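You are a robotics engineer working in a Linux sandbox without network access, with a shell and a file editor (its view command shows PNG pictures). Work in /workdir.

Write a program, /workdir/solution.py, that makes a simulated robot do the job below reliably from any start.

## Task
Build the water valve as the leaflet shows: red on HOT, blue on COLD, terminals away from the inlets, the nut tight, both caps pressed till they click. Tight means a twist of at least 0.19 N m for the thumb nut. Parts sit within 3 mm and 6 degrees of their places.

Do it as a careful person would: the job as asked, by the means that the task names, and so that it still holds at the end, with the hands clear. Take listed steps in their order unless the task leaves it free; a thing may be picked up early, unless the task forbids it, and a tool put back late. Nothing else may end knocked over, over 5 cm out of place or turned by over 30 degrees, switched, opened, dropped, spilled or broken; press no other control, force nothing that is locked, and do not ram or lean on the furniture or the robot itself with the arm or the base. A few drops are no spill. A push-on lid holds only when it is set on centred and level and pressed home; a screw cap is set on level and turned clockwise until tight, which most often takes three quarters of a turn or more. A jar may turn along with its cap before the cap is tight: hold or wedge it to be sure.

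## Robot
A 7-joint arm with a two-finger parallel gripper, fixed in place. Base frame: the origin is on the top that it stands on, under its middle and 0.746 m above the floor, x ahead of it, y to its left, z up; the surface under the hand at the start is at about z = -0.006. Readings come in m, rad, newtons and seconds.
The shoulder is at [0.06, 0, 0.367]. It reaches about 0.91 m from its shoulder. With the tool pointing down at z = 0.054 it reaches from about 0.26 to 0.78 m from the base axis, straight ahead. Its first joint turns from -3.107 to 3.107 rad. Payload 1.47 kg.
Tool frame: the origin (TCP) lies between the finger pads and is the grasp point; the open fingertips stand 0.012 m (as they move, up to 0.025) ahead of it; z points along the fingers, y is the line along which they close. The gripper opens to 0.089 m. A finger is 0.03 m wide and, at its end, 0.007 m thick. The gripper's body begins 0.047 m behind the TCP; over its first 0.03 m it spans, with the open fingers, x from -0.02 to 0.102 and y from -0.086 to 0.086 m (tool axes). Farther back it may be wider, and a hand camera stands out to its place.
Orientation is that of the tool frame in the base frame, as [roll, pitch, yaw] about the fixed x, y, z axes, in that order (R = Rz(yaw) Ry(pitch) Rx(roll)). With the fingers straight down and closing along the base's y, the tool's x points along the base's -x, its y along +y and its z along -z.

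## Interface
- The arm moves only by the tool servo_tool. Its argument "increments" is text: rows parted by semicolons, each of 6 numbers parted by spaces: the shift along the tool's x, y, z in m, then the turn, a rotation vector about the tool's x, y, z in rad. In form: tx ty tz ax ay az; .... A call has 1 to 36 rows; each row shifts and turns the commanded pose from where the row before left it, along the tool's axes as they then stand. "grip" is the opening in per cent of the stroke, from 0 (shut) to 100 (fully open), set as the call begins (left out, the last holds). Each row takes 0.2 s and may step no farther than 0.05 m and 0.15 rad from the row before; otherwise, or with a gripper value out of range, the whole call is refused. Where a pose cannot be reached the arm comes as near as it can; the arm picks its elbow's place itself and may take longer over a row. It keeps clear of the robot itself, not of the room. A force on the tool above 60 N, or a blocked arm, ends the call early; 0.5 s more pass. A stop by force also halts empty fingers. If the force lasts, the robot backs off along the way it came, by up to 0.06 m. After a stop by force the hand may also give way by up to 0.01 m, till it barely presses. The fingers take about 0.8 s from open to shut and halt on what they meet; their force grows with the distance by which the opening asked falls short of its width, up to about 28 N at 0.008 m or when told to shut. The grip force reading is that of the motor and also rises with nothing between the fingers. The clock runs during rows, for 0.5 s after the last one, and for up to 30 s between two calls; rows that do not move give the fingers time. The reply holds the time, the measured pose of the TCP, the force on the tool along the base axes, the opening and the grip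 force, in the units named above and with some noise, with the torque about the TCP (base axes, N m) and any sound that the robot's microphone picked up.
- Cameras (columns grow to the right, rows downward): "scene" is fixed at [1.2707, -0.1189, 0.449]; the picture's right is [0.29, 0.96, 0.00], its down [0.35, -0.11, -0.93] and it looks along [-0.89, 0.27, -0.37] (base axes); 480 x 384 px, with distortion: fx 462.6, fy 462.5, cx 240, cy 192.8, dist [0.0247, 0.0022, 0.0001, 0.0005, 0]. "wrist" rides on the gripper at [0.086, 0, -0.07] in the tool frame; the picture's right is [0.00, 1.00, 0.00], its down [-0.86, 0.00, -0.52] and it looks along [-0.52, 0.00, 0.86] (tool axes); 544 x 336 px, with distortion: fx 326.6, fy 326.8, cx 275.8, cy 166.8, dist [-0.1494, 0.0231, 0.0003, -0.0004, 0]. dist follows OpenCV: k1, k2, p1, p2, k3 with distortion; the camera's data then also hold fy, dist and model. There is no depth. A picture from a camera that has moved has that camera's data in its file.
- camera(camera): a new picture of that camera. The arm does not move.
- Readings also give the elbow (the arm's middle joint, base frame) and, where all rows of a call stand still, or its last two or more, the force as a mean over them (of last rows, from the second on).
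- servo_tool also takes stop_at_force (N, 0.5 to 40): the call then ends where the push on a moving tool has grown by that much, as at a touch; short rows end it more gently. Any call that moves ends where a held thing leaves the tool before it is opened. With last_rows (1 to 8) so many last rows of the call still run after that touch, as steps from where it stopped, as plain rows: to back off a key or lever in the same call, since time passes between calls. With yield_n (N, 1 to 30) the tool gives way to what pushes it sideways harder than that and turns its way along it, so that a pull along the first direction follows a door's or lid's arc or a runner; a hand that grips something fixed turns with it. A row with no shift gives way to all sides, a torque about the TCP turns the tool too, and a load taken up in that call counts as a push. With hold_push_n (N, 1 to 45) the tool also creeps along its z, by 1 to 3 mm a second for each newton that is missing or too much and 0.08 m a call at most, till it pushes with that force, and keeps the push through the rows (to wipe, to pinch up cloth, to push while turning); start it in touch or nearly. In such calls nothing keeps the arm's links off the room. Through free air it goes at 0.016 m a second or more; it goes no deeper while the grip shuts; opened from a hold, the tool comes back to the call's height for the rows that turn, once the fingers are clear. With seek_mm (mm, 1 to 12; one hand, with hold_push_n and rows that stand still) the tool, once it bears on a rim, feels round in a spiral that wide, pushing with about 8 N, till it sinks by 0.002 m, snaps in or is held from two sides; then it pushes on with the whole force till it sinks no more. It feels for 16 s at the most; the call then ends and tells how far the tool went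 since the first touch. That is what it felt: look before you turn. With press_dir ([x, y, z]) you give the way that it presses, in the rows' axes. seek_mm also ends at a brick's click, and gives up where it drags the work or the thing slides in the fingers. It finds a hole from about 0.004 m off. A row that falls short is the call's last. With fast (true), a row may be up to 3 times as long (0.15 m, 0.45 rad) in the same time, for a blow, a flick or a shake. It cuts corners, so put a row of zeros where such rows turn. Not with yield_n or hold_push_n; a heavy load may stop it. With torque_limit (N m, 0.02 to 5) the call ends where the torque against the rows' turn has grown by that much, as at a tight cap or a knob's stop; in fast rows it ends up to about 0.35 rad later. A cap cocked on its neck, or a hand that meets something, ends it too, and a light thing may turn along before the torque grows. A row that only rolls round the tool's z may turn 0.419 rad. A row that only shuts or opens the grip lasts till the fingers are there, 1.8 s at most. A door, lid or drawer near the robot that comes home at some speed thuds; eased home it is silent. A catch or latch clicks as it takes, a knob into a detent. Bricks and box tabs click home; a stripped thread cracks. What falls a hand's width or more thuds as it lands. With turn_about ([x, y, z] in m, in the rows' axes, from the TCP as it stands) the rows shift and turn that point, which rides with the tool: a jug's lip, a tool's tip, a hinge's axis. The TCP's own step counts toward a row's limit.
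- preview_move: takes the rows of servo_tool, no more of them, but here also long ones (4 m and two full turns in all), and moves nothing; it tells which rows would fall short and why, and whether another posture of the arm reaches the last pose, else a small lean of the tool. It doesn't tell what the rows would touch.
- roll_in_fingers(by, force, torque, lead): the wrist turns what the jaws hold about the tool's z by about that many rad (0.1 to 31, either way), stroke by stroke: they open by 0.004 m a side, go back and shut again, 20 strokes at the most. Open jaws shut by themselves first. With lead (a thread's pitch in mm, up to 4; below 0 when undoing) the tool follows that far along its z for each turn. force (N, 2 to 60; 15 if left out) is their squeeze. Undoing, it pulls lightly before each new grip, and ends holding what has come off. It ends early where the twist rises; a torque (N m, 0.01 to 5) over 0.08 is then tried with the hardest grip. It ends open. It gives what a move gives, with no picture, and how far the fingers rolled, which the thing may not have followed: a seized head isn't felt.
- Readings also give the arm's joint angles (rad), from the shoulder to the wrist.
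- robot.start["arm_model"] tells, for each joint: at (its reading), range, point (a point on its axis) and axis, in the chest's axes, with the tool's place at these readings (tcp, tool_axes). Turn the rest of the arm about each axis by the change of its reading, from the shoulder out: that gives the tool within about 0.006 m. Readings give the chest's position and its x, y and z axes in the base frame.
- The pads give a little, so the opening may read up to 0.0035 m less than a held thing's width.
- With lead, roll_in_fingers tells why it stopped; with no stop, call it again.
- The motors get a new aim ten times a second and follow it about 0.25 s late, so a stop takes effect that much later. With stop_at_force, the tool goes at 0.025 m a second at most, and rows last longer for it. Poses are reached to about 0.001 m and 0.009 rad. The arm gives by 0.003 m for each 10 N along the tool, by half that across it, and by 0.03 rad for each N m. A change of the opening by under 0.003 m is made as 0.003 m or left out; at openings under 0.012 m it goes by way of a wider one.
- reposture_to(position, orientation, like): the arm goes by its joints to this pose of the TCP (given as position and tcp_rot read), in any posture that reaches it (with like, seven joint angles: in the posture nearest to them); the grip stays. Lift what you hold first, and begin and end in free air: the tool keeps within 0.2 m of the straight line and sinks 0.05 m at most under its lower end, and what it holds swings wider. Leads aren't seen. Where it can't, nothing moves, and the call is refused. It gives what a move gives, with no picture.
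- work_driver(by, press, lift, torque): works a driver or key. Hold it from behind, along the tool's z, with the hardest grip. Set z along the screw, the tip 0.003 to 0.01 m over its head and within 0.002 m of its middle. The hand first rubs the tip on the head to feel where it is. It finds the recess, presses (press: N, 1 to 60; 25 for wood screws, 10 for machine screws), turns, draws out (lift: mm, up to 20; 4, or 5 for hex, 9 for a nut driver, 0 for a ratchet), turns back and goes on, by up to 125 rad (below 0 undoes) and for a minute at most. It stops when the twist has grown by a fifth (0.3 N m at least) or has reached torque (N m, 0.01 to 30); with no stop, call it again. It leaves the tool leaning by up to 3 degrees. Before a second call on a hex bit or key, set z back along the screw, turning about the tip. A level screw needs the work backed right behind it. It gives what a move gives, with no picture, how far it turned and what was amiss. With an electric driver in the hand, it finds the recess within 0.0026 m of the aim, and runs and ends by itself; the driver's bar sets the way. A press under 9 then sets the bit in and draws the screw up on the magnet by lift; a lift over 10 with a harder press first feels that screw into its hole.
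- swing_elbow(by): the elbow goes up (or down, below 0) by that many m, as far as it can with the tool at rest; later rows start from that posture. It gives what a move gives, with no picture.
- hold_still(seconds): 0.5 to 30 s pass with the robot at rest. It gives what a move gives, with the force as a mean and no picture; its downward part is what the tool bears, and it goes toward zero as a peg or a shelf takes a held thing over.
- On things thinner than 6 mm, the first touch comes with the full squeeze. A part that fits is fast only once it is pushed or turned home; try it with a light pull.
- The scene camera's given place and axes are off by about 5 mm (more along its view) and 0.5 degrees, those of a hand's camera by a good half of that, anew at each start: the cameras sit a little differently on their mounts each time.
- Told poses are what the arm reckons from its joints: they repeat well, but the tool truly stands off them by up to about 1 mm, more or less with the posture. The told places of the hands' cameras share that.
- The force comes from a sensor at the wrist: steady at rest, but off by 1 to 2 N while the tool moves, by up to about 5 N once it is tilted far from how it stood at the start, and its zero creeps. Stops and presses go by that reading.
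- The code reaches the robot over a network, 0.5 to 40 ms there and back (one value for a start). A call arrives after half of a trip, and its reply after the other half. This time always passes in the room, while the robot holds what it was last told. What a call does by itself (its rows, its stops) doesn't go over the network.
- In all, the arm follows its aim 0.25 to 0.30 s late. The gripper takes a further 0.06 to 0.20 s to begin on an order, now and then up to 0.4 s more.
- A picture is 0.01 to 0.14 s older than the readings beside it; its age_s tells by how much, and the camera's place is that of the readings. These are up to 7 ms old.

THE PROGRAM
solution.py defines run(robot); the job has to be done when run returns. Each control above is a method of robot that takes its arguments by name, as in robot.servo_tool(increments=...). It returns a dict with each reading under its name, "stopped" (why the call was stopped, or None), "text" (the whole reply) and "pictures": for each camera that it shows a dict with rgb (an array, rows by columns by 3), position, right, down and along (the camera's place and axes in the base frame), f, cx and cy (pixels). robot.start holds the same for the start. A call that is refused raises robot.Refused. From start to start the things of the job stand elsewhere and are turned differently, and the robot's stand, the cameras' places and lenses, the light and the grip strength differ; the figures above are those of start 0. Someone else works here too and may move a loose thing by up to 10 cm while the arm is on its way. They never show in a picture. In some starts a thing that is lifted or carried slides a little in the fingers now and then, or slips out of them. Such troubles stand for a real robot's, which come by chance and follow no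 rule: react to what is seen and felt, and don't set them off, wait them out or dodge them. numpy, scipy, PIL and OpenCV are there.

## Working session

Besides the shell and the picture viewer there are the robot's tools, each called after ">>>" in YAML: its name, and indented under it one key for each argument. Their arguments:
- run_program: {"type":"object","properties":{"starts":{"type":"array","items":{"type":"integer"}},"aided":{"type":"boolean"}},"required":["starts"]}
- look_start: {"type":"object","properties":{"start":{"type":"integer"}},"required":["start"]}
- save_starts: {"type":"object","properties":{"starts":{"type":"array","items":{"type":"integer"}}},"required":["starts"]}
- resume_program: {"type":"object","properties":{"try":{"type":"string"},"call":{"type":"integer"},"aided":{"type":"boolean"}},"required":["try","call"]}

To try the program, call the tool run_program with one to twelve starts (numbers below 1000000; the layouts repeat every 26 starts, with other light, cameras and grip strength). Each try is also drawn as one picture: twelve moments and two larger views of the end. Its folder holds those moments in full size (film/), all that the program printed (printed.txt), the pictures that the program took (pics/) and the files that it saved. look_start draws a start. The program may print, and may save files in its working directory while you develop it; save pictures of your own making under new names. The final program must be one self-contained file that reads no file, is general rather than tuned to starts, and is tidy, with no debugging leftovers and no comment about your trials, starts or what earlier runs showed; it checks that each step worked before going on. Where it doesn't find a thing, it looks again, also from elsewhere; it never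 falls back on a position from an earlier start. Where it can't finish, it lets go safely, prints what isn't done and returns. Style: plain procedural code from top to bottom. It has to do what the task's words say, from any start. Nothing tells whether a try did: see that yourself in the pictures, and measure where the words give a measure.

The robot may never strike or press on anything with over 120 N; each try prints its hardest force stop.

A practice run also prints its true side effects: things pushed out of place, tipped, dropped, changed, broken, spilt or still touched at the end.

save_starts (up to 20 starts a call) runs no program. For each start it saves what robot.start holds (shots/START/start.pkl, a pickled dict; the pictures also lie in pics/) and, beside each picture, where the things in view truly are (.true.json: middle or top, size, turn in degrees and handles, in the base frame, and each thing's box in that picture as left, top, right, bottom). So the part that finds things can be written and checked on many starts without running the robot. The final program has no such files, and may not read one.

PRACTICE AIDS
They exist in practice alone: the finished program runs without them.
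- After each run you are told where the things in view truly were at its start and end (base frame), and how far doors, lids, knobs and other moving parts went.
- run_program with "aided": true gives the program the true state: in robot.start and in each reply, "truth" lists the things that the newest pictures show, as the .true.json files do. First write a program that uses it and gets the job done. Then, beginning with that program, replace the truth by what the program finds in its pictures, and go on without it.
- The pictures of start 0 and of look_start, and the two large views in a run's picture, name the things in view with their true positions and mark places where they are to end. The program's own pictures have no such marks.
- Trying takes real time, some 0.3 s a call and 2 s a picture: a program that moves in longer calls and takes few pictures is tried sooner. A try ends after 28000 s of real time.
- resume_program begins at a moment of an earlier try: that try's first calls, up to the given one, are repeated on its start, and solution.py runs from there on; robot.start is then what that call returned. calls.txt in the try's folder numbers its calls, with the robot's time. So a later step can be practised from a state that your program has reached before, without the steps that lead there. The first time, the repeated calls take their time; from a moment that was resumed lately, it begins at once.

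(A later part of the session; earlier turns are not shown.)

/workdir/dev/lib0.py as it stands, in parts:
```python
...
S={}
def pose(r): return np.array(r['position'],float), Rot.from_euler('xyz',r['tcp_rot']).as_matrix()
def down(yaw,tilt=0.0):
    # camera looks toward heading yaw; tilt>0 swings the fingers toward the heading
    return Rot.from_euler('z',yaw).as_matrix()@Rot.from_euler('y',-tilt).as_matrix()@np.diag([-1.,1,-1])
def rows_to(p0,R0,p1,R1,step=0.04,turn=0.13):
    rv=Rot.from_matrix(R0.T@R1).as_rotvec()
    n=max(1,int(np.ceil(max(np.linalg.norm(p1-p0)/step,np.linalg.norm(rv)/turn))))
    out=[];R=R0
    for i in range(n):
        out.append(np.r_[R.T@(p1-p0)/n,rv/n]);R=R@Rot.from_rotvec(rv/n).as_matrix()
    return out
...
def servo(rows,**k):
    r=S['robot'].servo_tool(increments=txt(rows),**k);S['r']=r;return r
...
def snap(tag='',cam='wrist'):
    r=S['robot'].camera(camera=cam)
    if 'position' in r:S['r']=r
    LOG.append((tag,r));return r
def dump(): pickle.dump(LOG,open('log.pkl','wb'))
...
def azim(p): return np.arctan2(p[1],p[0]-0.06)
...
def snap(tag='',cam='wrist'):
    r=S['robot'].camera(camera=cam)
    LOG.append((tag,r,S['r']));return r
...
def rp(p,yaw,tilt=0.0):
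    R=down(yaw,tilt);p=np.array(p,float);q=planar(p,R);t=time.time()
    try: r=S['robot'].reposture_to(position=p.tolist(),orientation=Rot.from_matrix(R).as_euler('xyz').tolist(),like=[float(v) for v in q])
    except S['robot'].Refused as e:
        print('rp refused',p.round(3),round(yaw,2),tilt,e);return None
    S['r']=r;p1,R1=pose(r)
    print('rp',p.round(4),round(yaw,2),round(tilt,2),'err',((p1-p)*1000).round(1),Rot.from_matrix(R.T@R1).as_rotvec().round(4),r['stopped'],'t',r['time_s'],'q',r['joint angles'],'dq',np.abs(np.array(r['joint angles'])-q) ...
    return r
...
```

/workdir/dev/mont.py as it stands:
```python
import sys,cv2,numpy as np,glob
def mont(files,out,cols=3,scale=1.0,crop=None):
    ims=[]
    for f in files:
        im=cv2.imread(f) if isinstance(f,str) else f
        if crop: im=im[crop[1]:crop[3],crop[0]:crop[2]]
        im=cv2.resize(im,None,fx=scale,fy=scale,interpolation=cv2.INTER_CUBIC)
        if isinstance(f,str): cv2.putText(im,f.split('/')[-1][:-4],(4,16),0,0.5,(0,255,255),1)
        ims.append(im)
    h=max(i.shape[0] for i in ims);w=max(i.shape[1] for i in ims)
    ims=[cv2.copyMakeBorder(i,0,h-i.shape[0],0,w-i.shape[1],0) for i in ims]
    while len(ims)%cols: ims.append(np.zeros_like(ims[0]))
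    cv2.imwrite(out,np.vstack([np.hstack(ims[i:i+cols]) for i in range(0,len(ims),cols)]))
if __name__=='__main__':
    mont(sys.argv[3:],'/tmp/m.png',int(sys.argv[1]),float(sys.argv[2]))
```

```bash
cd /workdir/runs; head -62 $(ls -d * | tail -1)/printed.txt | cut -c1-220
```

```text
rp [0.4  0.1  0.33] 3.14 0.0 err [ 0.5 -0.2 -0.3] [ 0.0006 -0.003   0.002 ] None t 3.1 q [0.284, -0.387, 0.0, 2.416, 0.002, 1.117, 0.286] dq 0.004 real 1.8
rp [ 0.52 -0.04  0.12] 3.14 0.0 err [ 0.2 -0.4  0.3] [ 0.0016 -0.005   0.    ] None t 4.7 q [-0.07, 0.344, -0.017, 2.272, 0.014, 0.529, -0.098] dq 0.017 real 0.9
zero [ 0.   0.  -0.4] [-0.4  4.   0. ]
zero [ 0.1  0.  -0.3] [-0.4  4.   0. ]
[0.2, 0, 0] [-0.1  0.  -0.3] [-0.4  4.   0. ]
[0.2, 0, 0] [-0.3  0.  -0.3] [-0.4  4.   0. ]
[0.2, 0, 0] [-0.5  0.  -0.3] [-0.4  4.   0. ]
[0.2, 0, 0] [ 0.3 -0.4 -0.2] [-0.4  4.   0. ]
[0.2, 0, 0] [-0.1 -0.3 -0.3] [-0.4  4.   0. ]
[0.2, 0, 0] [-0.2 -0.3 -0.2] [-0.4  4.   0. ]
[-0.2, 0, 0] [ 0.  -0.3 -0.3] [-0.4  4.   0. ]
[-0.2, 0, 0] [ 0.1 -0.3 -0.3] [-0.4  4.   0. ]
[-0.2, 0, 0] [ 0.3 -0.3 -0.3] [-0.4  4.   0. ]
[-0.2, 0, 0] [-0.4  0.1 -0.4] [-0.4  4.   0. ]
[-0.2, 0, 0] [-0.1  0.  -0.3] [-0.4  4.   0. ]
[-0.2, 0, 0] [ 0.1  0.  -0.3] [-0.4  4.   0. ]
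[-0.2, 0, 0] [ 0.3  0.  -0.3] [-0.4  4.   0. ]
[-0.2, 0, 0] [ 0.5  0.  -0.3] [-0.4  4.   0. ]
[0, 0.2, 0] [ 0.5 -0.2 -0.3] [-0.4  4.   0. ]
[0, 0.2, 0] [ 0.5 -0.4 -0.3] [-0.4  4.   0. ]
[0, 0.2, 0] [ 0.5 -0.6 -0.3] [-0.4  4.   0. ]
[0, 0.2, 0] [-0.5  0.5 -0.4] [-0.4  4.   2. ]
[0, 0.2, 0] [-0.3  0.1 -0.3] [-0.4  4.   0. ]
[0, 0.2, 0] [-0.4 -0.1 -0.3] [-0.4  4.   0. ]
[0, -0.2, 0] [-0.4  0.1 -0.3] [-0.4  4.   0. ]
[0, -0.2, 0] [-0.4  0.3 -0.3] [-0.4  4.   0. ]
[0, -0.2, 0] [-0.4  0.5 -0.3] [-0.4  4.   0. ]
[0, -0.2, 0] [-0.5 -0.2 -0.4] [-0.4  4.   0. ]
[0, -0.2, 0] [-0.5  0.2 -0.4] [-0.4  4.   0. ]
[0, -0.2, 0] [-0.5  0.4 -0.4] [-0.4  4.   0. ]
[0, -0.2, 0] [-0.5  0.6 -0.4] [-0.4  4.   0. ]
[0, -0.2, 0] [ 0.7  0.2 -0.3] [-0.4  4.   0. ]
[0, 0, -3] [0.6 0.4 0.4] [-0.4  4.   0. ]
[0, 0, -3] [ 0.5  0.3 -0.3] [-0.4  4.   0. ]
[0, 0, -3] [0.5 0.1 0.4] [ 0.6  2.  -0. ]
[0, 0, -3] [ 0.2  0.2 -0.1] [ 0.6  4.  -0. ]
[0, 0, -3] [0.1 0.1 0. ] [ 0.6  4.  -0. ]
[0, 0, -3] [-0.   0.   0.2] [ 0.6  4.  -0. ]
new [0.1 0.2 0.1] [ 1.6  4.  -0. ]
  fix [-0.2  0.2  0.3] [ 0.6  4.  -0. ]
  fix [ 0.7 -0.1 -0.8] [ 0.6  4.  -0. ]
  fix [-0.3  0.   0.3] [ 0.6  4.  -0. ]
new [ 0.5 -0.5 -0.1] [ 1.6  4.  -0. ]
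  fix [-0.8  0.8 -0.2] [0.6 4.  2. ]
  fix [ 0.2 -0.6  0.9] [ 0.6  2.  -0. ]
  fix [ 0.2  0.  -0.3] [0.6 4.  2. ]
new [ 0.4 -0.2  0. ] [1.6 4.  2. ]
  fix [-0.  -0.3 -0.1] [ 0.6  4.  -0. ]
  fix [-0.  -0.3 -0.1] [ 0.6  4.  -0. ]
  fix [0.3 0.9 0.1] [ 0.6  4.  -0. ]
100 0.0888 [0.52, -0.0401, 0.0066] [-0.5, -0.2, -0.3] stopped in row 25: the force on the tool changed by as much as was asked; the commanded pose now lies on the row's line, as far along as the tool got 0.2
    [0.5201, -0.0401, 0.0066] [-0.4, 0.0, -0.1]
60 0.0529 [0.5202, -0.0401, 0.0166] [0.3, 0.1, 0.2] stopped in row 15: the force on the tool changed by as much as was asked; the commanded pose now lies on the row's line, as far along as the tool got 0.5
    [0.5201, -0.0402, 0.0166] [0.2, 0.0, -0.1]
35 0.0308 [0.5195, -0.04, 0.019] [-0.2, 0.0, 0.5] stopped in row 13: the force on the tool changed by as much as was asked; the commanded pose now lies on the row's line, as far along as the tool got 0.2
    [0.5195, -0.04, 0.019] [-0.3, 0.0, 0.2]
15 0.0127 [0.5203, -0.0394, 0.0194] [0.0, -0.1, -0.2] stopped in row 13: the force on the tool changed by as much as was asked; the commanded pose now lies on the row's line, as far along as the tool got 0.1
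    [0.5203, -0.0394, 0.0194] [0.1, -0.1, -0.1]
0 0.0 [0.52, -0.0408, 0.0185] [0.1, -0.2, 0.4] stopped in row 14: the force on the tool changed by as much as was asked; the commanded pose now lies on the row's line, as far along as the tool got 22.3
    [0.52, -0.0408, 0.0185] [0.2, -0.2, -0.1]
time_s: 73.1
position: [0.5196, -0.0389, 0.0186]
```

```bash
cd /workdir/dev; cat > e5.py <<'E'
def cm(p,R=None,pad=0,step=0.04,**k):
    p0,R0=S['cmd'];R=R0 if R is None else R;p=np.array(p,float)
    r=servo(rows_to(p0,R0,p,R,step)+[np.zeros(6)]*pad,**k)
    if r['stopped'] and "row's line" in r['stopped']:
        d=(p-p0)/np.linalg.norm(p-p0);S['cmd']=(p0+d*((pose(r)[0]-p0)@d),R)
    else: S['cmd']=pose(r) if r['stopped'] else (p,R)
    return r
KN={'stopped','text','time_s','position','tcp_rot','contact_force','torque','width','grasp_force','joint angles','elbow',"joints allow a turn about the tool's z of",'chest position','chest axes','truth','pictures'}
def show(tag,r,ref):
    print('  ',tag,((np.array(r['position'])-ref)*1000).round(1),'F',r['contact_force'],'w',r['width'],r['grasp_force'],(r['stopped'] or '')[:170],{k:v for k,v in r.items() if k not in KN})
def run(robot):
    S['robot']=robot;S['r']=robot.start
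    T=-0.006;V=np.array([0.4724,0.2046,0])
    rp([0.4,0.1,0.33],np.pi)
    D=np.radians
    jobs=[('dia',(0.1886,0.2947),None,9,13,(-29,0),36,44),('dia',(0.486,0.316),None,9,13,(29,0),36,44),
      ('plu',(0.5756,0.0845),None,17,8,(-29,0),39,53),('plu',(0.281,0.072),None,17,8,(29,0),39,53),
      ('tube',(0.3351,0.0276),None,36,13,(-29,0),39,71),('tube',(0.328,0.154),None,36,13,(29,0),39,71),
      ('sol',(0.383+0.0075*np.sin(D(160)),0.289-0.0075*np.cos(D(160))),D(160+180),22,32,(-29,0),57.7,94),('sol',(0.4213,0.0259),D(-159.5+180+35),22,32,(29,0),57.7,94),
      ('yoke',(0.6267,0.2469),D(162.7),0.5,26,(0,0),83.7,101),('nut',(0.6394,0.1665),None,9,25,(0,0),86.7,101),
      ('scr',(0.4824,0.0576),None,11.5,19,(-29,-52),50,60),('scr',(0.147,0.229),None,11.5,19,(29,-52),50,60),
      ('cap',(0.5925,0.0335),None,8,32,(-29,-52),50,72)]
    for i,(n,c,h,g,w,t,seat,entry) in enumerate(jobs):
        print('==',n)
        if i==11: continue
        hh=azim(c)+np.pi if h is None else h
        z=T+(g+(12 if n=='yoke' else 0))/1000+0.025
        p=np.array([*c,0.17]);rp(p,hh);S['cmd']=(p,down(hh))
        cm([*c,z+0.04],grip=(w+12)/0.89,pad=1)
        r=cm([*c,z],step=0.01,stop_at_force=4);show('down',r,[*c,z]);snap(n+'0')
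        r=cm(S['cmd'][0],grip=0,pad=4);show('shut',r,[*c,z]);snap(n+'1')
        off=down(hh).T@(np.array([*c,z])-r['position']);off[1]=0
        r=cm(p);show('up',r,p)
        ho=np.pi+(D(35) if i==7 else 0)
        q=V+[t[0]/1000,t[1]/1000,T+(seat+g)/1000+0.025]-down(ho)@off
        p=np.array([q[0],q[1],0.18]);rp(p,ho);S['cmd']=(p,down(ho))
        r=cm(q+[0,0,(entry-seat+4)/1000],pad=1);show('hover',r,q);snap(n+'2')
        r=cm(q-[0,0,0.003],step=0.002,stop_at_force=5);show('in',r,q)
        if n=='nut':
            snap('nut3')
            for j in range(4):
                r=robot.roll_in_fingers(by=31,force=25,torque=0.25,lead=1.0);S['r']=r;show('roll',r,q);print(r['text']);snap('nut4')
                if 'twist' in r['text'] or 'torque limit' in r['text']:break
            S['cmd']=pose(r)
        elif n=='cap':
            r=cm(q-[0,0,0.015],step=0.001,stop_at_force=40);show('press',r,q)
        elif r['position'][2]-q[2]>0.002:
            r=servo([np.zeros(6)]*3,hold_push_n=8,seek_mm=2);show('seek',r,q);print(r['text']);S['cmd']=pose(r)
        r=cm(S['cmd'][0],grip=(w+7)/0.89,pad=3);show('open',r,q)
        cm([*S['cmd'][0][:2],0.17]);r=snap(n+'5')
        print([(t['name'],t['centre'],t['yaw'],t['tilt'],t['foot_top_z']) for t in r['truth'] if np.linalg.norm(np.array(t['centre'])[:2]-q[:2])<0.02])
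    dump()
E
cat lib0.py e5.py > ../solution.py
```

```text
(no output)
```

>>> run_program:
  starts: [0]
  aided: true

```text
start 0: the program ran to its end; ended at 389 s after 178 calls; force stops 0; side effects: none; picture: runs/008_start0/film.png
truly, at the start (base frame, m): valve diaphragm middle [0.486, 0.316, 0.003], turned 51.0 degrees; valve plunger middle [0.576, 0.085, 0.01], turned 16.0 degrees; guide tube middle [0.335, 0.028, 0.022], turned -30.0 degrees; red solenoid middle [0.383, 0.289, 0.007], turned 160.0 degrees; inlet screen middle [0.147, 0.229, 0.005], turned 169.0 degrees; valve diaphragm middle [0.189, 0.295, 0.003], turned -28.0 degrees; valve plunger middle [0.281, 0.072, 0.01], turned -88.0 degrees; guide tube middle [0.328, 0.154, 0.022], turned 80.0 degrees; blue solenoid middle [0.424, 0.019, 0.007], turned -159.0 degrees; inlet screen middle [0.483, 0.058, 0.005], turned -36.0 degrees; yoke plate middle [0.627, 0.247, 0.008], turned -17.0 degrees; red dust cap middle [0.593, 0.034, 0.007], turned -166.0 degrees; blue dust cap middle [0.783, 0.169, 0.007], turned -88.0 degrees; thumb nut middle [0.64, 0.167, 0.003], turned 118.0 degrees; leaflet middle [0.481, 0.479, 0.127], turned 10.0 degrees; plunger holder middle [0.287, 0.252, 0.01], turned 0.0 degrees
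truly, at the end (base frame, m): guide tube middle [0.444, 0.205, 0.061], turned -36.0 degrees; red solenoid middle [0.444, 0.213, 0.065], turned 0.0 degrees; inlet screen middle [0.147, 0.229, 0.005], turned 169.0 degrees; guide tube middle [0.502, 0.205, 0.061], turned 50.0 degrees; blue solenoid middle [0.502, 0.212, 0.065], turned 0.0 degrees; yoke plate middle [0.473, 0.205, 0.079], turned 0.0 degrees; red dust cap middle [0.444, 0.153, 0.057], turned -168.0 degrees; blue dust cap middle [0.783, 0.169, 0.007], turned -88.0 degrees; thumb nut middle [0.473, 0.205, 0.089], turned 52.0 degrees; plunger holder middle [0.287, 0.252, 0.01], turned 0.0 degrees; plate rest middle [0.627, 0.247, 0.0], turned -17.0 degrees; leaflet middle [0.481, 0.479, 0.127], turned 10.0 degrees
78, 0.081]), ('thumb nut', [0.473, 0.205, 0.089], 52.0, 0, [0.081, 0.098])]
== scr
rp [0.4824 0.0576 0.17  ] 3.28 0.0 err [-0.3  0.8  0.1] [ 0.0006 -0.004   0.0005] None t 351.0 q [0.159, 0.126, -0.021, 2.396, 0.003, 0.623, 0.0] dq 0.023 real 1.2
   down [0.2 0.1 0. ] F [0.2, -0.4, 0.1] w 0.0324 0.0  {}
   shut [ 0.1  0.  -0.1] F [0.3, -0.4, 0.0] w 0.0181 27.9  {'mean force': [0.26, -0.42, 0.17]}
   up [-0.1 -0.3 -0.5] F [0.3, -0.5, -0.3] w 0.0181 28.1  {}
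rp [0.4435 0.1526 0.18  ] 3.14 0.0 err [ 0.4 -1.3  0.3] [-0.0006  0.004  -0.004 ] None t 361.1 q [0.293, 0.061, 0.082, 2.443, -0.01, 0.634, 0.38] dq 0.086 real 1.9
   hover [ 0.4 -0.4 14.5] F [0.3, -0.7, 0.0] w 0.0181 27.6  {}
   in [0.7 0.  0.1] F [0.2, -0.1, 0.3] w 0.0181 28.3 stopped in row 9: the force on the tool changed by as much as was asked; the commanded pose now lies on the row's line, as far along as the tool got {'stopped in row 9': "the force on the tool changed by as much as was asked; the commanded pose now lies on the row's line, as far along as the tool got"}
   open [0.7 0.  0.1] F [0.2, 0.0, 0.0] w 0.0259 0.1  {'mean force': [0.16, -0.11, -0.02]}
[('inlet screen', [0.444, 0.153, 0.055], -43.0, 0, [0.044, 0.067])]
== scr
== cap
rp [0.5925 0.0335 0.17  ] 3.2 0.0 err [ 0.1 -0.7  0.4] [-0.0016 -0.003   0.0018] None t 369.7 q [0.068, 0.419, -0.007, 1.967, 0.002, 0.759, 0.0] dq 0.007 real 0.9
   down [0.2 0.3 0.2] F [0.6, -1.0, 0.1] w 0.044 0.2  {}
   shut [ 0.   0.3 -0. ] F [0.2, -0.9, 0.2] w 0.0316 27.6  {'mean force': [0.3, -0.85, 0.19]}
   up [-0.3 -0.3  0.4] F [0.0, -0.6, -0.4] w 0.0316 27.6  {}
rp [0.4434 0.1526 0.18  ] 3.14 0.0 err [-0.4 -0.1  0.4] [ 0.0016 -0.002   0.002 ] None t 378.0 q [0.283, 0.061, 0.096, 2.443, -0.007, 0.639, 0.386] dq 0.096 real 1.8
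   hover [ 0.3 -0.1 26.5] F [0.2, -0.6, -0.2] w 0.0316 27.6  {}
   in [ 0.2  0.  -0. ] F [-0.3, -0.2, -1.0] w 0.0316 28.2 stopped in row 15: the force on the tool changed by as much as was asked; the commanded pose now lies on the row's line, as far along as the tool got {'heard': 'snap', 'stopped in row 15': "the force on the tool changed by as much as was asked; the commanded pose now lies on the row's line, as far along as the tool got"}
   press [ 0.6  0.1 -1.4] F [-12.3, -5.1, 31.3] w 0.0316 27.9  {}
   open [ 0.6  0.1 -1.4] F [0.2, -0.1, 0.2] w 0.0389 0.0  {'mean force': [-0.01, -0.16, 0.31]}
[('inlet screen', [0.444, 0.153, 0.055], -43.0, 0, [0.044, 0.067]), ('red dust cap', [0.444, 0.153, 0.057], -168.0, 0, [0.044, 0.07])]
```

```bash
cd /workdir/runs; grep -v '^rp \[\|^chest\|^elbow\|^joint\|^tcp_rot' $(ls -d * | tail -1)/printed.txt | sed 's/the force on the tool changed by.*as far along as the tool got/FORCE/' | cut -c1-420
```

```text
== dia
   down [ 0.4  0.  -0.1] F [0.0, -0.1, 0.3] w 0.0251 0.1  {}
   shut [ 0.2 -0.5  0.2] F [-0.1, 0.5, 0.3] w 0.0127 27.7  {'mean force': [-0.1, 0.29, 0.36]}
   up [-0.6 -0.6 -0.2] F [-0.4, -0.2, -0.3] w 0.0127 20.8  {}
   hover [ 1.3  0.  12.2] F [0.0, 0.2, 0.0] w 0.0127 27.9  {}
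   in [0.4 0.6 6.1] F [-0.4, 0.2, 0.5] w 0.0127 27.9 stopped in row 5: FORCE"}
   seek [ 0.1  0.3 -0.2] F [-0.2, -0.2, 0.0] w 0.0127 27.9 stopped in row 3: it sank and bears again, or is held from two sides; the commanded pose is now the measured one {'mean force': [-2.23, -1.08, 5.18], 'the tool went since the first touch': [-0.0002, -0.0001, -0.0058], 'stopped in row 3': 'it sank and bears again, or is held from two sides; the commanded pose is now the measured one'}
time_s: 19.5
position: [0.4431, 0.2049, 0.064]
contact_force: [-0.2, -0.2, 0.0]
mean force: [-2.23, -1.08, 5.18]
torque: [0.03, -0.01, 0.0]
width: 0.0127
grasp_force: 27.9
the tool went since the first touch: [-0.0002, -0.0001, -0.0058]
stopped in row 3: it sank and bears again, or is held from two sides; the commanded pose is now the measured one
   open [ 0.2  0.3 -0.2] F [-0.2, -0.2, 0.1] w 0.02 0.2  {'mean force': [-0.22, -0.26, 0.07]}
[('valve diaphragm', [0.444, 0.205, 0.039], -94.0, 0, [0.03, 0.047])]
== dia
   down [0.5 0.  0.1] F [-0.3, -0.3, 0.1] w 0.0248 0.0  {}
   shut [0.5 0.1 0.2] F [-0.2, -0.1, 0.1] w 0.0127 27.8  {'mean force': [-0.2, -0.13, 0.21]}
   up [ 0.  -0.9  0.1] F [-0.3, -0.3, -1.2] w 0.0127 28.0  {}
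   hover [ 0.8 -0.4 12.2] F [0.0, 0.1, -0.1] w 0.0127 28.1  {}
   in [0.9 0.  0.3] F [-0.1, -0.3, 0.5] w 0.0127 28.3 stopped in row 8: FORCE"}
   open [0.9 0.  0.2] F [0.3, -0.2, 0.0] w 0.02 0.1  {'mean force': [0.07, -0.22, 0.07]}
[('valve diaphragm', [0.502, 0.205, 0.039], 15.0, 0, [0.03, 0.047])]
== plu
   down [0.1 0.4 0.4] F [-0.2, 0.2, 0.0] w 0.02 0.0  {}
   shut [0.1 0.3 0.3] F [-0.1, 0.3, 0.1] w 0.0081 28.1  {'mean force': [-0.09, 0.22, 0.07]}
   up [-0.5 -0.4  0.2] F [-0.2, -0.1, -0.4] w 0.0081 28.1  {}
   hover [ 0.6 -0.4 18.3] F [0.0, -0.3, -0.2] w 0.0081 27.5  {}
   in [0.9 0.3 1. ] F [-0.5, -0.2, 0.3] w 0.0081 27.5 stopped in row 11: FORCE"}
   open [0.9 0.3 1. ] F [-0.5, -0.3, 0.0] w 0.0149 0.2  {'mean force': [-0.46, -0.21, -0.01]}
[('valve plunger', [0.445, 0.205, 0.049], 8.0, 0, [0.033, 0.065]), ('valve diaphragm', [0.444, 0.205, 0.039], -94.0, 0, [0.03, 0.047])]
== plu
   down [ 0.3  0.  -0.1] F [0.0, 0.0, 0.0] w 0.02 0.0  {}
   shut [ 0.3  0.  -0.1] F [0.1, -0.1, 0.0] w 0.0081 27.3  {'mean force': [-0.03, -0.11, 0.01]}
   up [-0.3  0.2  0.2] F [-1.1, -0.4, -0.8] w 0.0081 28.3  {}
   hover [ 0.1 -0.5 18. ] F [-0.1, 0.2, -0.5] w 0.0081 28.1  {}
   in [ 0.6  0.1 -0.2] F [-0.2, -0.6, 0.0] w 0.0081 27.2 stopped in row 11: FORCE"}
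   open [ 0.6  0.1 -0.2] F [-0.1, -0.4, -0.2] w 0.0149 0.0  {'mean force': [-0.07, -0.41, -0.14]}
[('valve diaphragm', [0.502, 0.205, 0.039], 15.0, 0, [0.03, 0.047]), ('valve plunger', [0.502, 0.205, 0.049], -106.0, 0, [0.033, 0.065])]
== tube
   down [ 0.1 -0.2 -0.1] F [-0.3, -0.3, 0.1] w 0.0248 0.0  {}
   shut [ 0.  -0.3 -0.2] F [0.0, -0.1, 0.3] w 0.0132 28.0  {'mean force': [-0.28, -0.22, 0.34]}
   up [-0.5 -0.3 -0.1] F [-0.3, 0.4, -0.4] w 0.0132 28.4  {}
   hover [ 0.   0.  36.2] F [-0.2, -0.1, -0.1] w 0.0132 28.1  {}
   in [ 0.3  0.6 -0. ] F [-0.5, -0.4, 0.5] w 0.0132 28.1 stopped in row 20: FORCE"}
   open [ 0.3  0.6 -0. ] F [-0.3, -0.4, 0.2] w 0.02 0.1  {'mean force': [-0.36, -0.4, 0.29]}
[('valve plunger', [0.445, 0.205, 0.049], 8.0, 0, [0.033, 0.065]), ('guide tube', [0.444, 0.205, 0.061], -36.0, 0, [0.033, 0.088]), ('valve diaphragm', [0.444, 0.205, 0.039], -94.0, 0, [0.03, 0.047])]
== tube
   down [0.7 0.2 0. ] F [0.0, -0.2, 0.3] w 0.0248 0.2  {}
   shut [0.7 0.2 0. ] F [0.2, -0.3, 0.2] w 0.0132 27.4  {'mean force': [0.13, -0.25, 0.26]}
   up [0.1 0.3 0.3] F [-0.3, 0.0, -0.1] w 0.0132 27.4  {}
   hover [ 0.1  0.5 35.9] F [-0.1, -0.2, -0.1] w 0.0132 27.7  {}
   in [1.  0.5 0. ] F [-0.3, -0.5, 3.6] w 0.0132 27.4  {}
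   open [ 0.3  0.3 -1.7] F [-0.2, -0.3, -0.5] w 0.02 0.2  {'mean force': [-0.12, -0.23, 0.38]}
[('valve diaphragm', [0.502, 0.205, 0.039], 15.0, 0, [0.03, 0.047]), ('valve plunger', [0.502, 0.205, 0.049], -106.0, 0, [0.033, 0.065]), ('guide tube', [0.502, 0.205, 0.061], 50.0, 0, [0.033, 0.088])]
== sol
   down [0.2 0.7 0.4] F [-0.1, -0.3, 0.1] w 0.044 0.0  {}
   shut [0.1 0.7 0.5] F [-0.2, -0.3, 0.2] w 0.0321 28.2  {'mean force': [-0.15, -0.28, 0.16]}
   up [-0.2 -0.1  0.2] F [-0.1, -0.4, -0.8] w 0.0321 28.1  {}
   hover [ 0.  -0.1 40.7] F [-0.3, 0.0, -0.6] w 0.0321 27.8  {}
   in [0.7 0.3 0.2] F [-0.3, 0.0, 0.2] w 0.0321 28.0 stopped in row 22: FORCE"}
   open [0.7 0.3 0.2] F [-0.1, 0.1, -0.3] w 0.0389 0.0  {'mean force': [-0.15, 0.02, -0.18]}
[('valve plunger', [0.445, 0.205, 0.049], 8.0, 0, [0.033, 0.065]), ('guide tube', [0.444, 0.205, 0.061], -36.0, 0, [0.033, 0.088]), ('red solenoid', [0.444, 0.213, 0.065], 0.0, 0, [0.052, 0.078]), ('valve diaphragm', [0.444, 0.205, 0.039], -94.0, 0, [0.03, 0.047])]
== sol
   down [ 0.2 -0.2 -0.1] F [0.0, -0.2, -0.1] w 0.044 0.1  {}
   shut [ 0.3 -0.2  0.1] F [-0.1, -0.1, 0.2] w 0.0316 28.0  {'mean force': [-0.11, -0.16, 0.3]}
   up [-0.2  0.  -0.1] F [-0.2, 0.1, 0.5] w 0.0316 27.6  {}
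   hover [-0.2  0.2 40.6] F [-0.3, -0.3, -0.3] w 0.0316 27.6  {}
   in [1.2 0.6 0.2] F [0.1, -0.7, 0.4] w 0.0316 28.3 stopped in row 22: FORCE"}
   open [0.2 0.3 0.1] F [-0.1, -0.4, 0.1] w 0.0389 0.1  {'mean force': [0.0, -0.39, 0.17]}
[('valve diaphragm', [0.502, 0.205, 0.039], 15.0, 0, [0.03, 0.047]), ('valve plunger', [0.502, 0.205, 0.049], -106.0, 0, [0.033, 0.065]), ('guide tube', [0.502, 0.205, 0.061], 50.0, 0, [0.033, 0.088]), ('blue solenoid', [0.501, 0.212, 0.065], 0.0, 0, [0.052, 0.078])]
== yoke
   down [-0.2  0.1 -0.3] F [-0.8, 0.0, -0.2] w 0.0389 0.1  {}
   shut [-0.2  0.2 -0.1] F [-0.5, -0.1, -0.3] w 0.0259 27.6  {'mean force': [-0.55, -0.06, -0.22]}
   up [-0.2  0.2  0.5] F [0.2, -0.3, -0.4] w 0.0259 27.7  {}
   hover [-0.   0.3 21.7] F [0.2, -0.1, -0.6] w 0.0259 27.3  {}
   in [1.  0.4 0.3] F [-0.1, -0.2, 0.4] w 0.0259 27.8 stopped in row 13: FORCE"}
   open [1.  0.4 0.2] F [-0.1, -0.2, 0.0] w 0.0324 0.1  {'mean force': [-0.07, -0.23, 0.05]}
[('yoke plate', [0.473, 0.205, 0.08], 0.0, 0, [0.078, 0.081])]
== nut
   down [-0.2  0.   0. ] F [-0.3, -0.5, -0.3] w 0.0365 0.0  {}
   shut [-0.1  0.   0.1] F [-0.2, -0.7, -0.2] w 0.0243 28.3  {'mean force': [-0.18, -0.62, -0.22]}
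   up [0.  0.4 0.2] F [-0.1, -0.3, -0.1] w 0.0243 27.9  {}
   hover [ 0.1  0.  18.4] F [-0.3, 0.1, 0.0] w 0.0243 27.7  {}
   in [-0.   0.1  6.4] F [-0.3, -0.2, 0.6] w 0.0243 27.8 stopped in row 9: FORCE"}
   roll [ 0.7 -0.3  2.7] F [-0.2, -0.1, -0.2] w 0.0375 0.0  {'mean force': [-0.27, -0.1, -0.13], 'fingers rolled': 18.675, 'strokes': 7}
time_s: 251.1
position: [0.473, 0.2043, 0.1175]
contact_force: [-0.2, -0.1, -0.2]
mean force: [-0.27, -0.1, -0.13]
torque: [0.04, -0.03, 0.02]
width: 0.0375
grasp_force: 0.0
fingers rolled: 18.675
strokes: 7
   roll [-0.2 -0.1  1.1] F [0.0, -0.2, -0.1] w 0.0375 0.0  {'mean force': [-0.08, -0.19, -0.04], 'fingers rolled': 15.708, 'strokes': 6}
time_s: 312.2
position: [0.4721, 0.2045, 0.1159]
contact_force: [0.0, -0.2, -0.1]
mean force: [-0.08, -0.19, -0.04]
torque: [0.05, 0.0, 0.01]
width: 0.0375
grasp_force: 0.0
fingers rolled: 15.708
strokes: 6
   roll [0.3 0.2 1.3] F [0.1, -0.2, 0.2] w 0.0375 0.1 the twist at the wrist rose to the torque asked for {'mean force': [0.09, -0.12, 0.18], 'fingers rolled': 3.63, 'strokes': 4}
time_s: 346.6
position: [0.4726, 0.2048, 0.1161]
contact_force: [0.1, -0.2, 0.2]
mean force: [0.09, -0.12, 0.18]
torque: [0.05, 0.01, 0.01]
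width: 0.0375
grasp_force: 0.1
fingers rolled: 3.63
strokes: 4
stopped: the twist at the wrist rose to the torque asked for
   open [0.3 0.1 1.2] F [0.2, -0.3, 0.0] w 0.0324 0.1  {'mean force': [0.15, -0.24, 0.14]}
[('yoke plate', [0.473, 0.205, 0.079], 0.0, 0, [0.078, 0.081]), ('thumb nut', [0.473, 0.205, 0.089], 52.0, 0, [0.081, 0.098])]
== scr
   down [0.2 0.1 0. ] F [0.2, -0.4, 0.1] w 0.0324 0.0  {}
   shut [ 0.1  0.  -0.1] F [0.3, -0.4, 0.0] w 0.0181 27.9  {'mean force': [0.26, -0.42, 0.17]}
   up [-0.1 -0.3 -0.5] F [0.3, -0.5, -0.3] w 0.0181 28.1  {}
   hover [ 0.4 -0.4 14.5] F [0.3, -0.7, 0.0] w 0.0181 27.6  {}
   in [0.7 0.  0.1] F [0.2, -0.1, 0.3] w 0.0181 28.3 stopped in row 9: FORCE"}
   open [0.7 0.  0.1] F [0.2, 0.0, 0.0] w 0.0259 0.1  {'mean force': [0.16, -0.11, -0.02]}
[('inlet screen', [0.444, 0.153, 0.055], -43.0, 0, [0.044, 0.067])]
== scr
== cap
   down [0.2 0.3 0.2] F [0.6, -1.0, 0.1] w 0.044 0.2  {}
   shut [ 0.   0.3 -0. ] F [0.2, -0.9, 0.2] w 0.0316 27.6  {'mean force': [0.3, -0.85, 0.19]}
   up [-0.3 -0.3  0.4] F [0.0, -0.6, -0.4] w 0.0316 27.6  {}
   hover [ 0.3 -0.1 26.5] F [0.2, -0.6, -0.2] w 0.0316 27.6  {}
   in [ 0.2  0.  -0. ] F [-0.3, -0.2, -1.0] w 0.0316 28.2 stopped in row 15: FORCE"}
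   press [ 0.6  0.1 -1.4] F [-12.3, -5.1, 31.3] w 0.0316 27.9  {}
   open [ 0.6  0.1 -1.4] F [0.2, -0.1, 0.2] w 0.0389 0.0  {'mean force': [-0.01, -0.16, 0.31]}
[('inlet screen', [0.444, 0.153, 0.055], -43.0, 0, [0.044, 0.067]), ('red dust cap', [0.444, 0.153, 0.057], -168.0, 0, [0.044, 0.07])]
```

```bash
cd /workdir/dev; cat > /tmp/a.py <<'E'
import pickle,cv2,sys
sys.path.insert(0,'/workdir/dev')
from mont import mont
L=pickle.load(open('/workdir/runs/008_start0/log.pkl','rb'))
D={tag:r['pictures']['wrist']['rgb'][::-1,::-1,::-1].copy() for tag,r,_ in L}
mont([D[n+k] for n in('dia','plu','tube','sol','yoke','nut','scr','cap') for k in '025'],'/tmp/m.png',6,1.6,(170,0,370,270))
E
python3 /tmp/a.py
```

```text
(no output)
```

View /tmp/m.png

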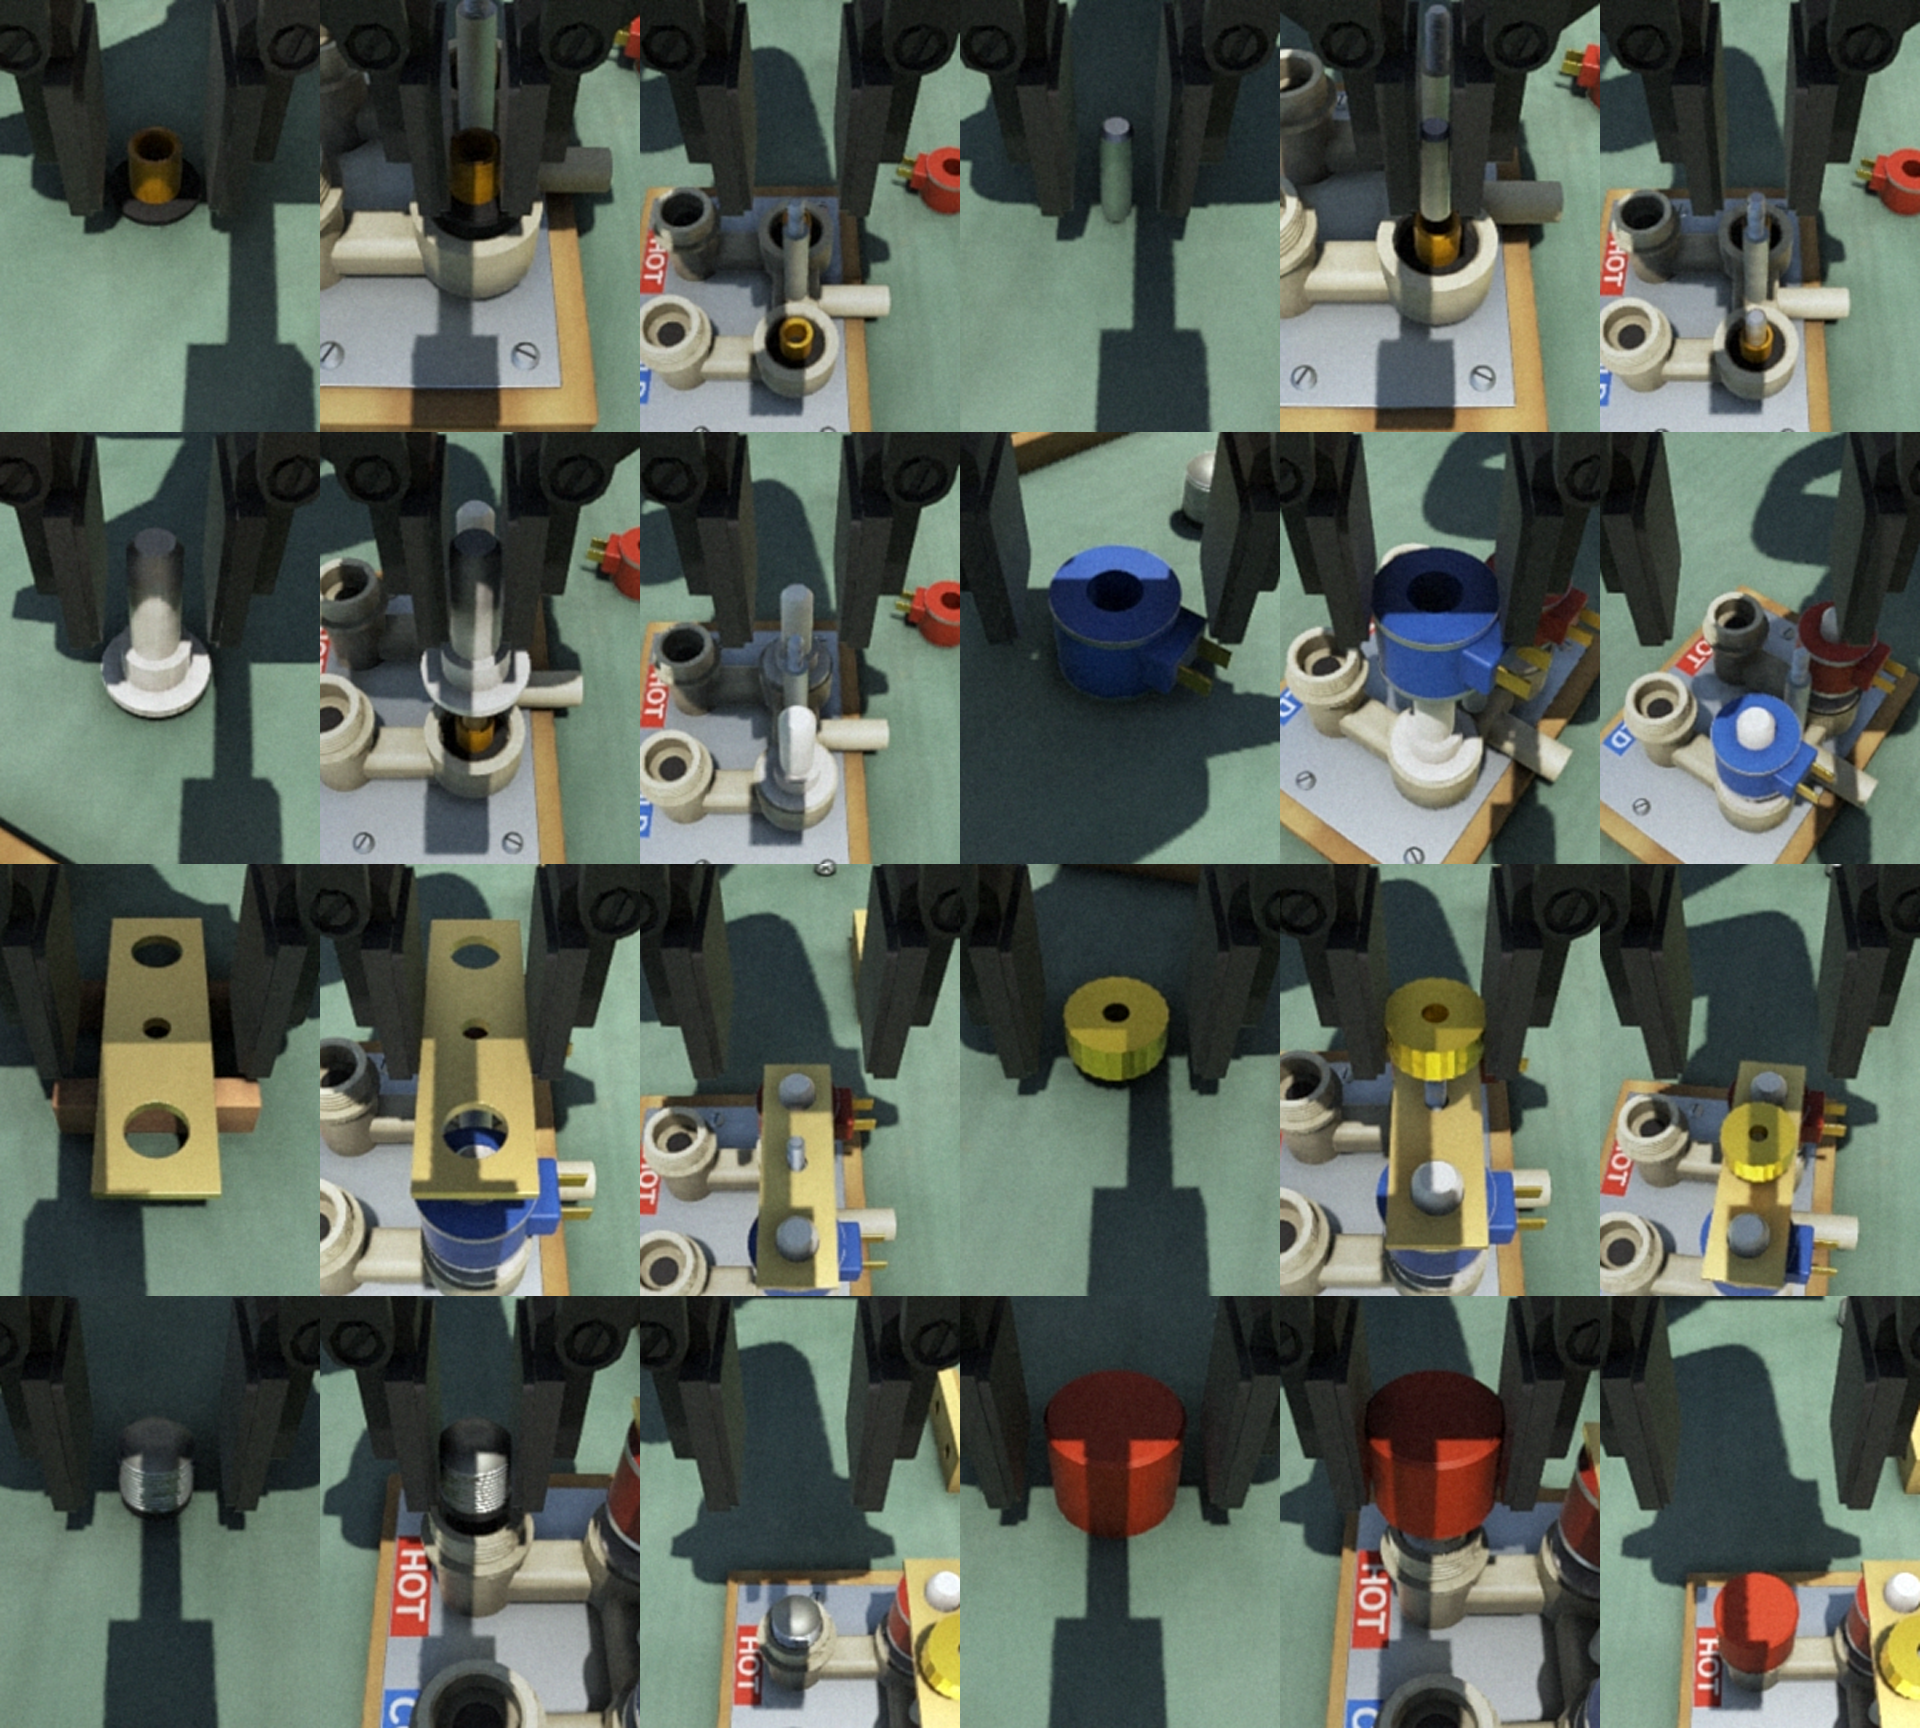

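```bash
cd /workdir/dev; sed -n '1,/^def run/p' e5.py | head -n -1 > e6.py; cat >> e6.py <<'E'
def things(): return S['r']['truth']
def near(n,c):
    l=[t for t in things() if t['name']==n]
    return min(l,key=lambda t:np.linalg.norm(np.array(t['centre'])-c)) if l else None
def run(robot):
    S['robot']=robot;S['r']=robot.start;S['cmd']=pose(robot.start)
    cm([*S['cmd'][0][:2],0.38])
    for az in(0.9,0.3,-0.3,-0.9):
        rp([0.06+0.42*np.cos(az),0.42*np.sin(az),0.34],az+np.pi,-0.1);servo([np.zeros(6)]);snap('high')
    for az in(-0.5,0,0.5):
        rp([0.06+0.68*np.cos(az),0.68*np.sin(az),0.34],az+np.pi,-0.45);servo([np.zeros(6)]);snap('high')
    rp([0.42,0.0,0.34],np.pi);snap('s','scene');servo([np.zeros(6)]);snap('high');servo([np.zeros(6)])
    T0=list(things());T=min(t['foot_top_z'][0] for t in T0)
    spec={'valve diaphragm':(9,13),'valve plunger':(17,8),'guide tube':(36,13),'red solenoid':(22,32),'blue solenoid':(22,32),'yoke plate':(12.5,26),'thumb nut':(9,25),'inlet screen':(11.5,19),'red dust cap':(8,32),'blue dust cap':(8,32)}
    mid=np.mean([t['centre'] for t in T0 if t['name'] in spec],0);rp([*mid[:2],0.32],azim(mid)+np.pi);rp([*mid[:2],0.2],azim(mid)+np.pi)
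    def axis(t):
        c=np.array(t['centre'][:2]);a=np.radians(t['yaw'])
        return c+0.0075*np.array([np.sin(a),-np.cos(a)]) if 'sol' in t['name'] else c
    known=[dict(t) for t in T0]
    def moved(tag,skip=None):
        for k in known:
            t=near(k['name'],k['centre'])
            if t and k is not skip and 0.004<np.linalg.norm(np.array(t['centre'])-k['centre'])<0.12 and all(np.linalg.norm(np.array(t['centre'])-o['centre'])>0.003 for o in known):
                print('MOVED',tag,k['name'],k['centre'],k['yaw'],t['centre'],t['yaw'],t['tilt'],'tcp',S['r']['position'],S['r']['time_s']);k.update(t)
    for n,(g,w) in spec.items():
        for k in [k for k in known if k['name']==n]:
            c=axis(k);r=np.hypot(c[0]-0.06,c[1])
            if not 0.27<r<0.68: continue
            hh=azim(c)+np.pi
            if n=='yoke plate': hh=hh+(np.radians(k['yaw'])-hh+np.pi/2)%np.pi-np.pi/2
            p=np.array([*c,0.17]);rp(p,hh);S['cmd']=(p,down(hh));moved('above')
            c=axis(k);cm([*c,0.17],grip=100,pad=1);snap(n+' A');cm([*c,0.09],pad=1);snap(n+' B');moved('low');c=axis(k);p[:2]=c
            z=T+g/1000+0.025
            cm([*c,z+0.04],grip=(w+12)/0.89,pad=1);moved('lower')
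            r=cm([*c,z],step=0.02);moved('down')
            r=cm(S['cmd'][0],grip=0,pad=2);snap(n+' C')
            t=near(n,k['centre']);p0,R0=pose(S['r']);o0=R0.T@(t['centre']-p0)
            def chk(tag):
                t=near(n,S['r']['position']);p1,R1=pose(S['r'])
                if t is None: print('GONE',n,tag,S['r']['width'],S['r']['stopped']);return
                o=(R1.T@(t['centre']-p1)-o0)*1000
                print('SLID' if np.linalg.norm(o)>1.8 or t['tilt'] else 'held',n,tag,o.round(1),t['tilt'],t['centre'],S['r']['position'],S['r']['width'],S['r']['stopped'],S['r'].get('heard'))
            cm(p);chk('up')
            rp([*mid[:2],0.18],azim(mid)+np.pi);chk('carry');servo([np.zeros(6)]);snap(n+' D')
            rp(p,hh);S['cmd']=(p,down(hh));chk('back');snap(n+' E')
            if S['r']['width']>0.004:
                cm([*c,z+0.015]);chk('low');cm([*c,z-0.004],step=0.004,stop_at_force=3)
            cm(S['cmd'][0],grip=(w+12)/0.89,pad=1);cm(p)
            t=near(n,k['centre'])
            if t:k.update(t)
    dump()
E
cat lib0.py e6.py > ../solution.py
```

```text
(no output)
```

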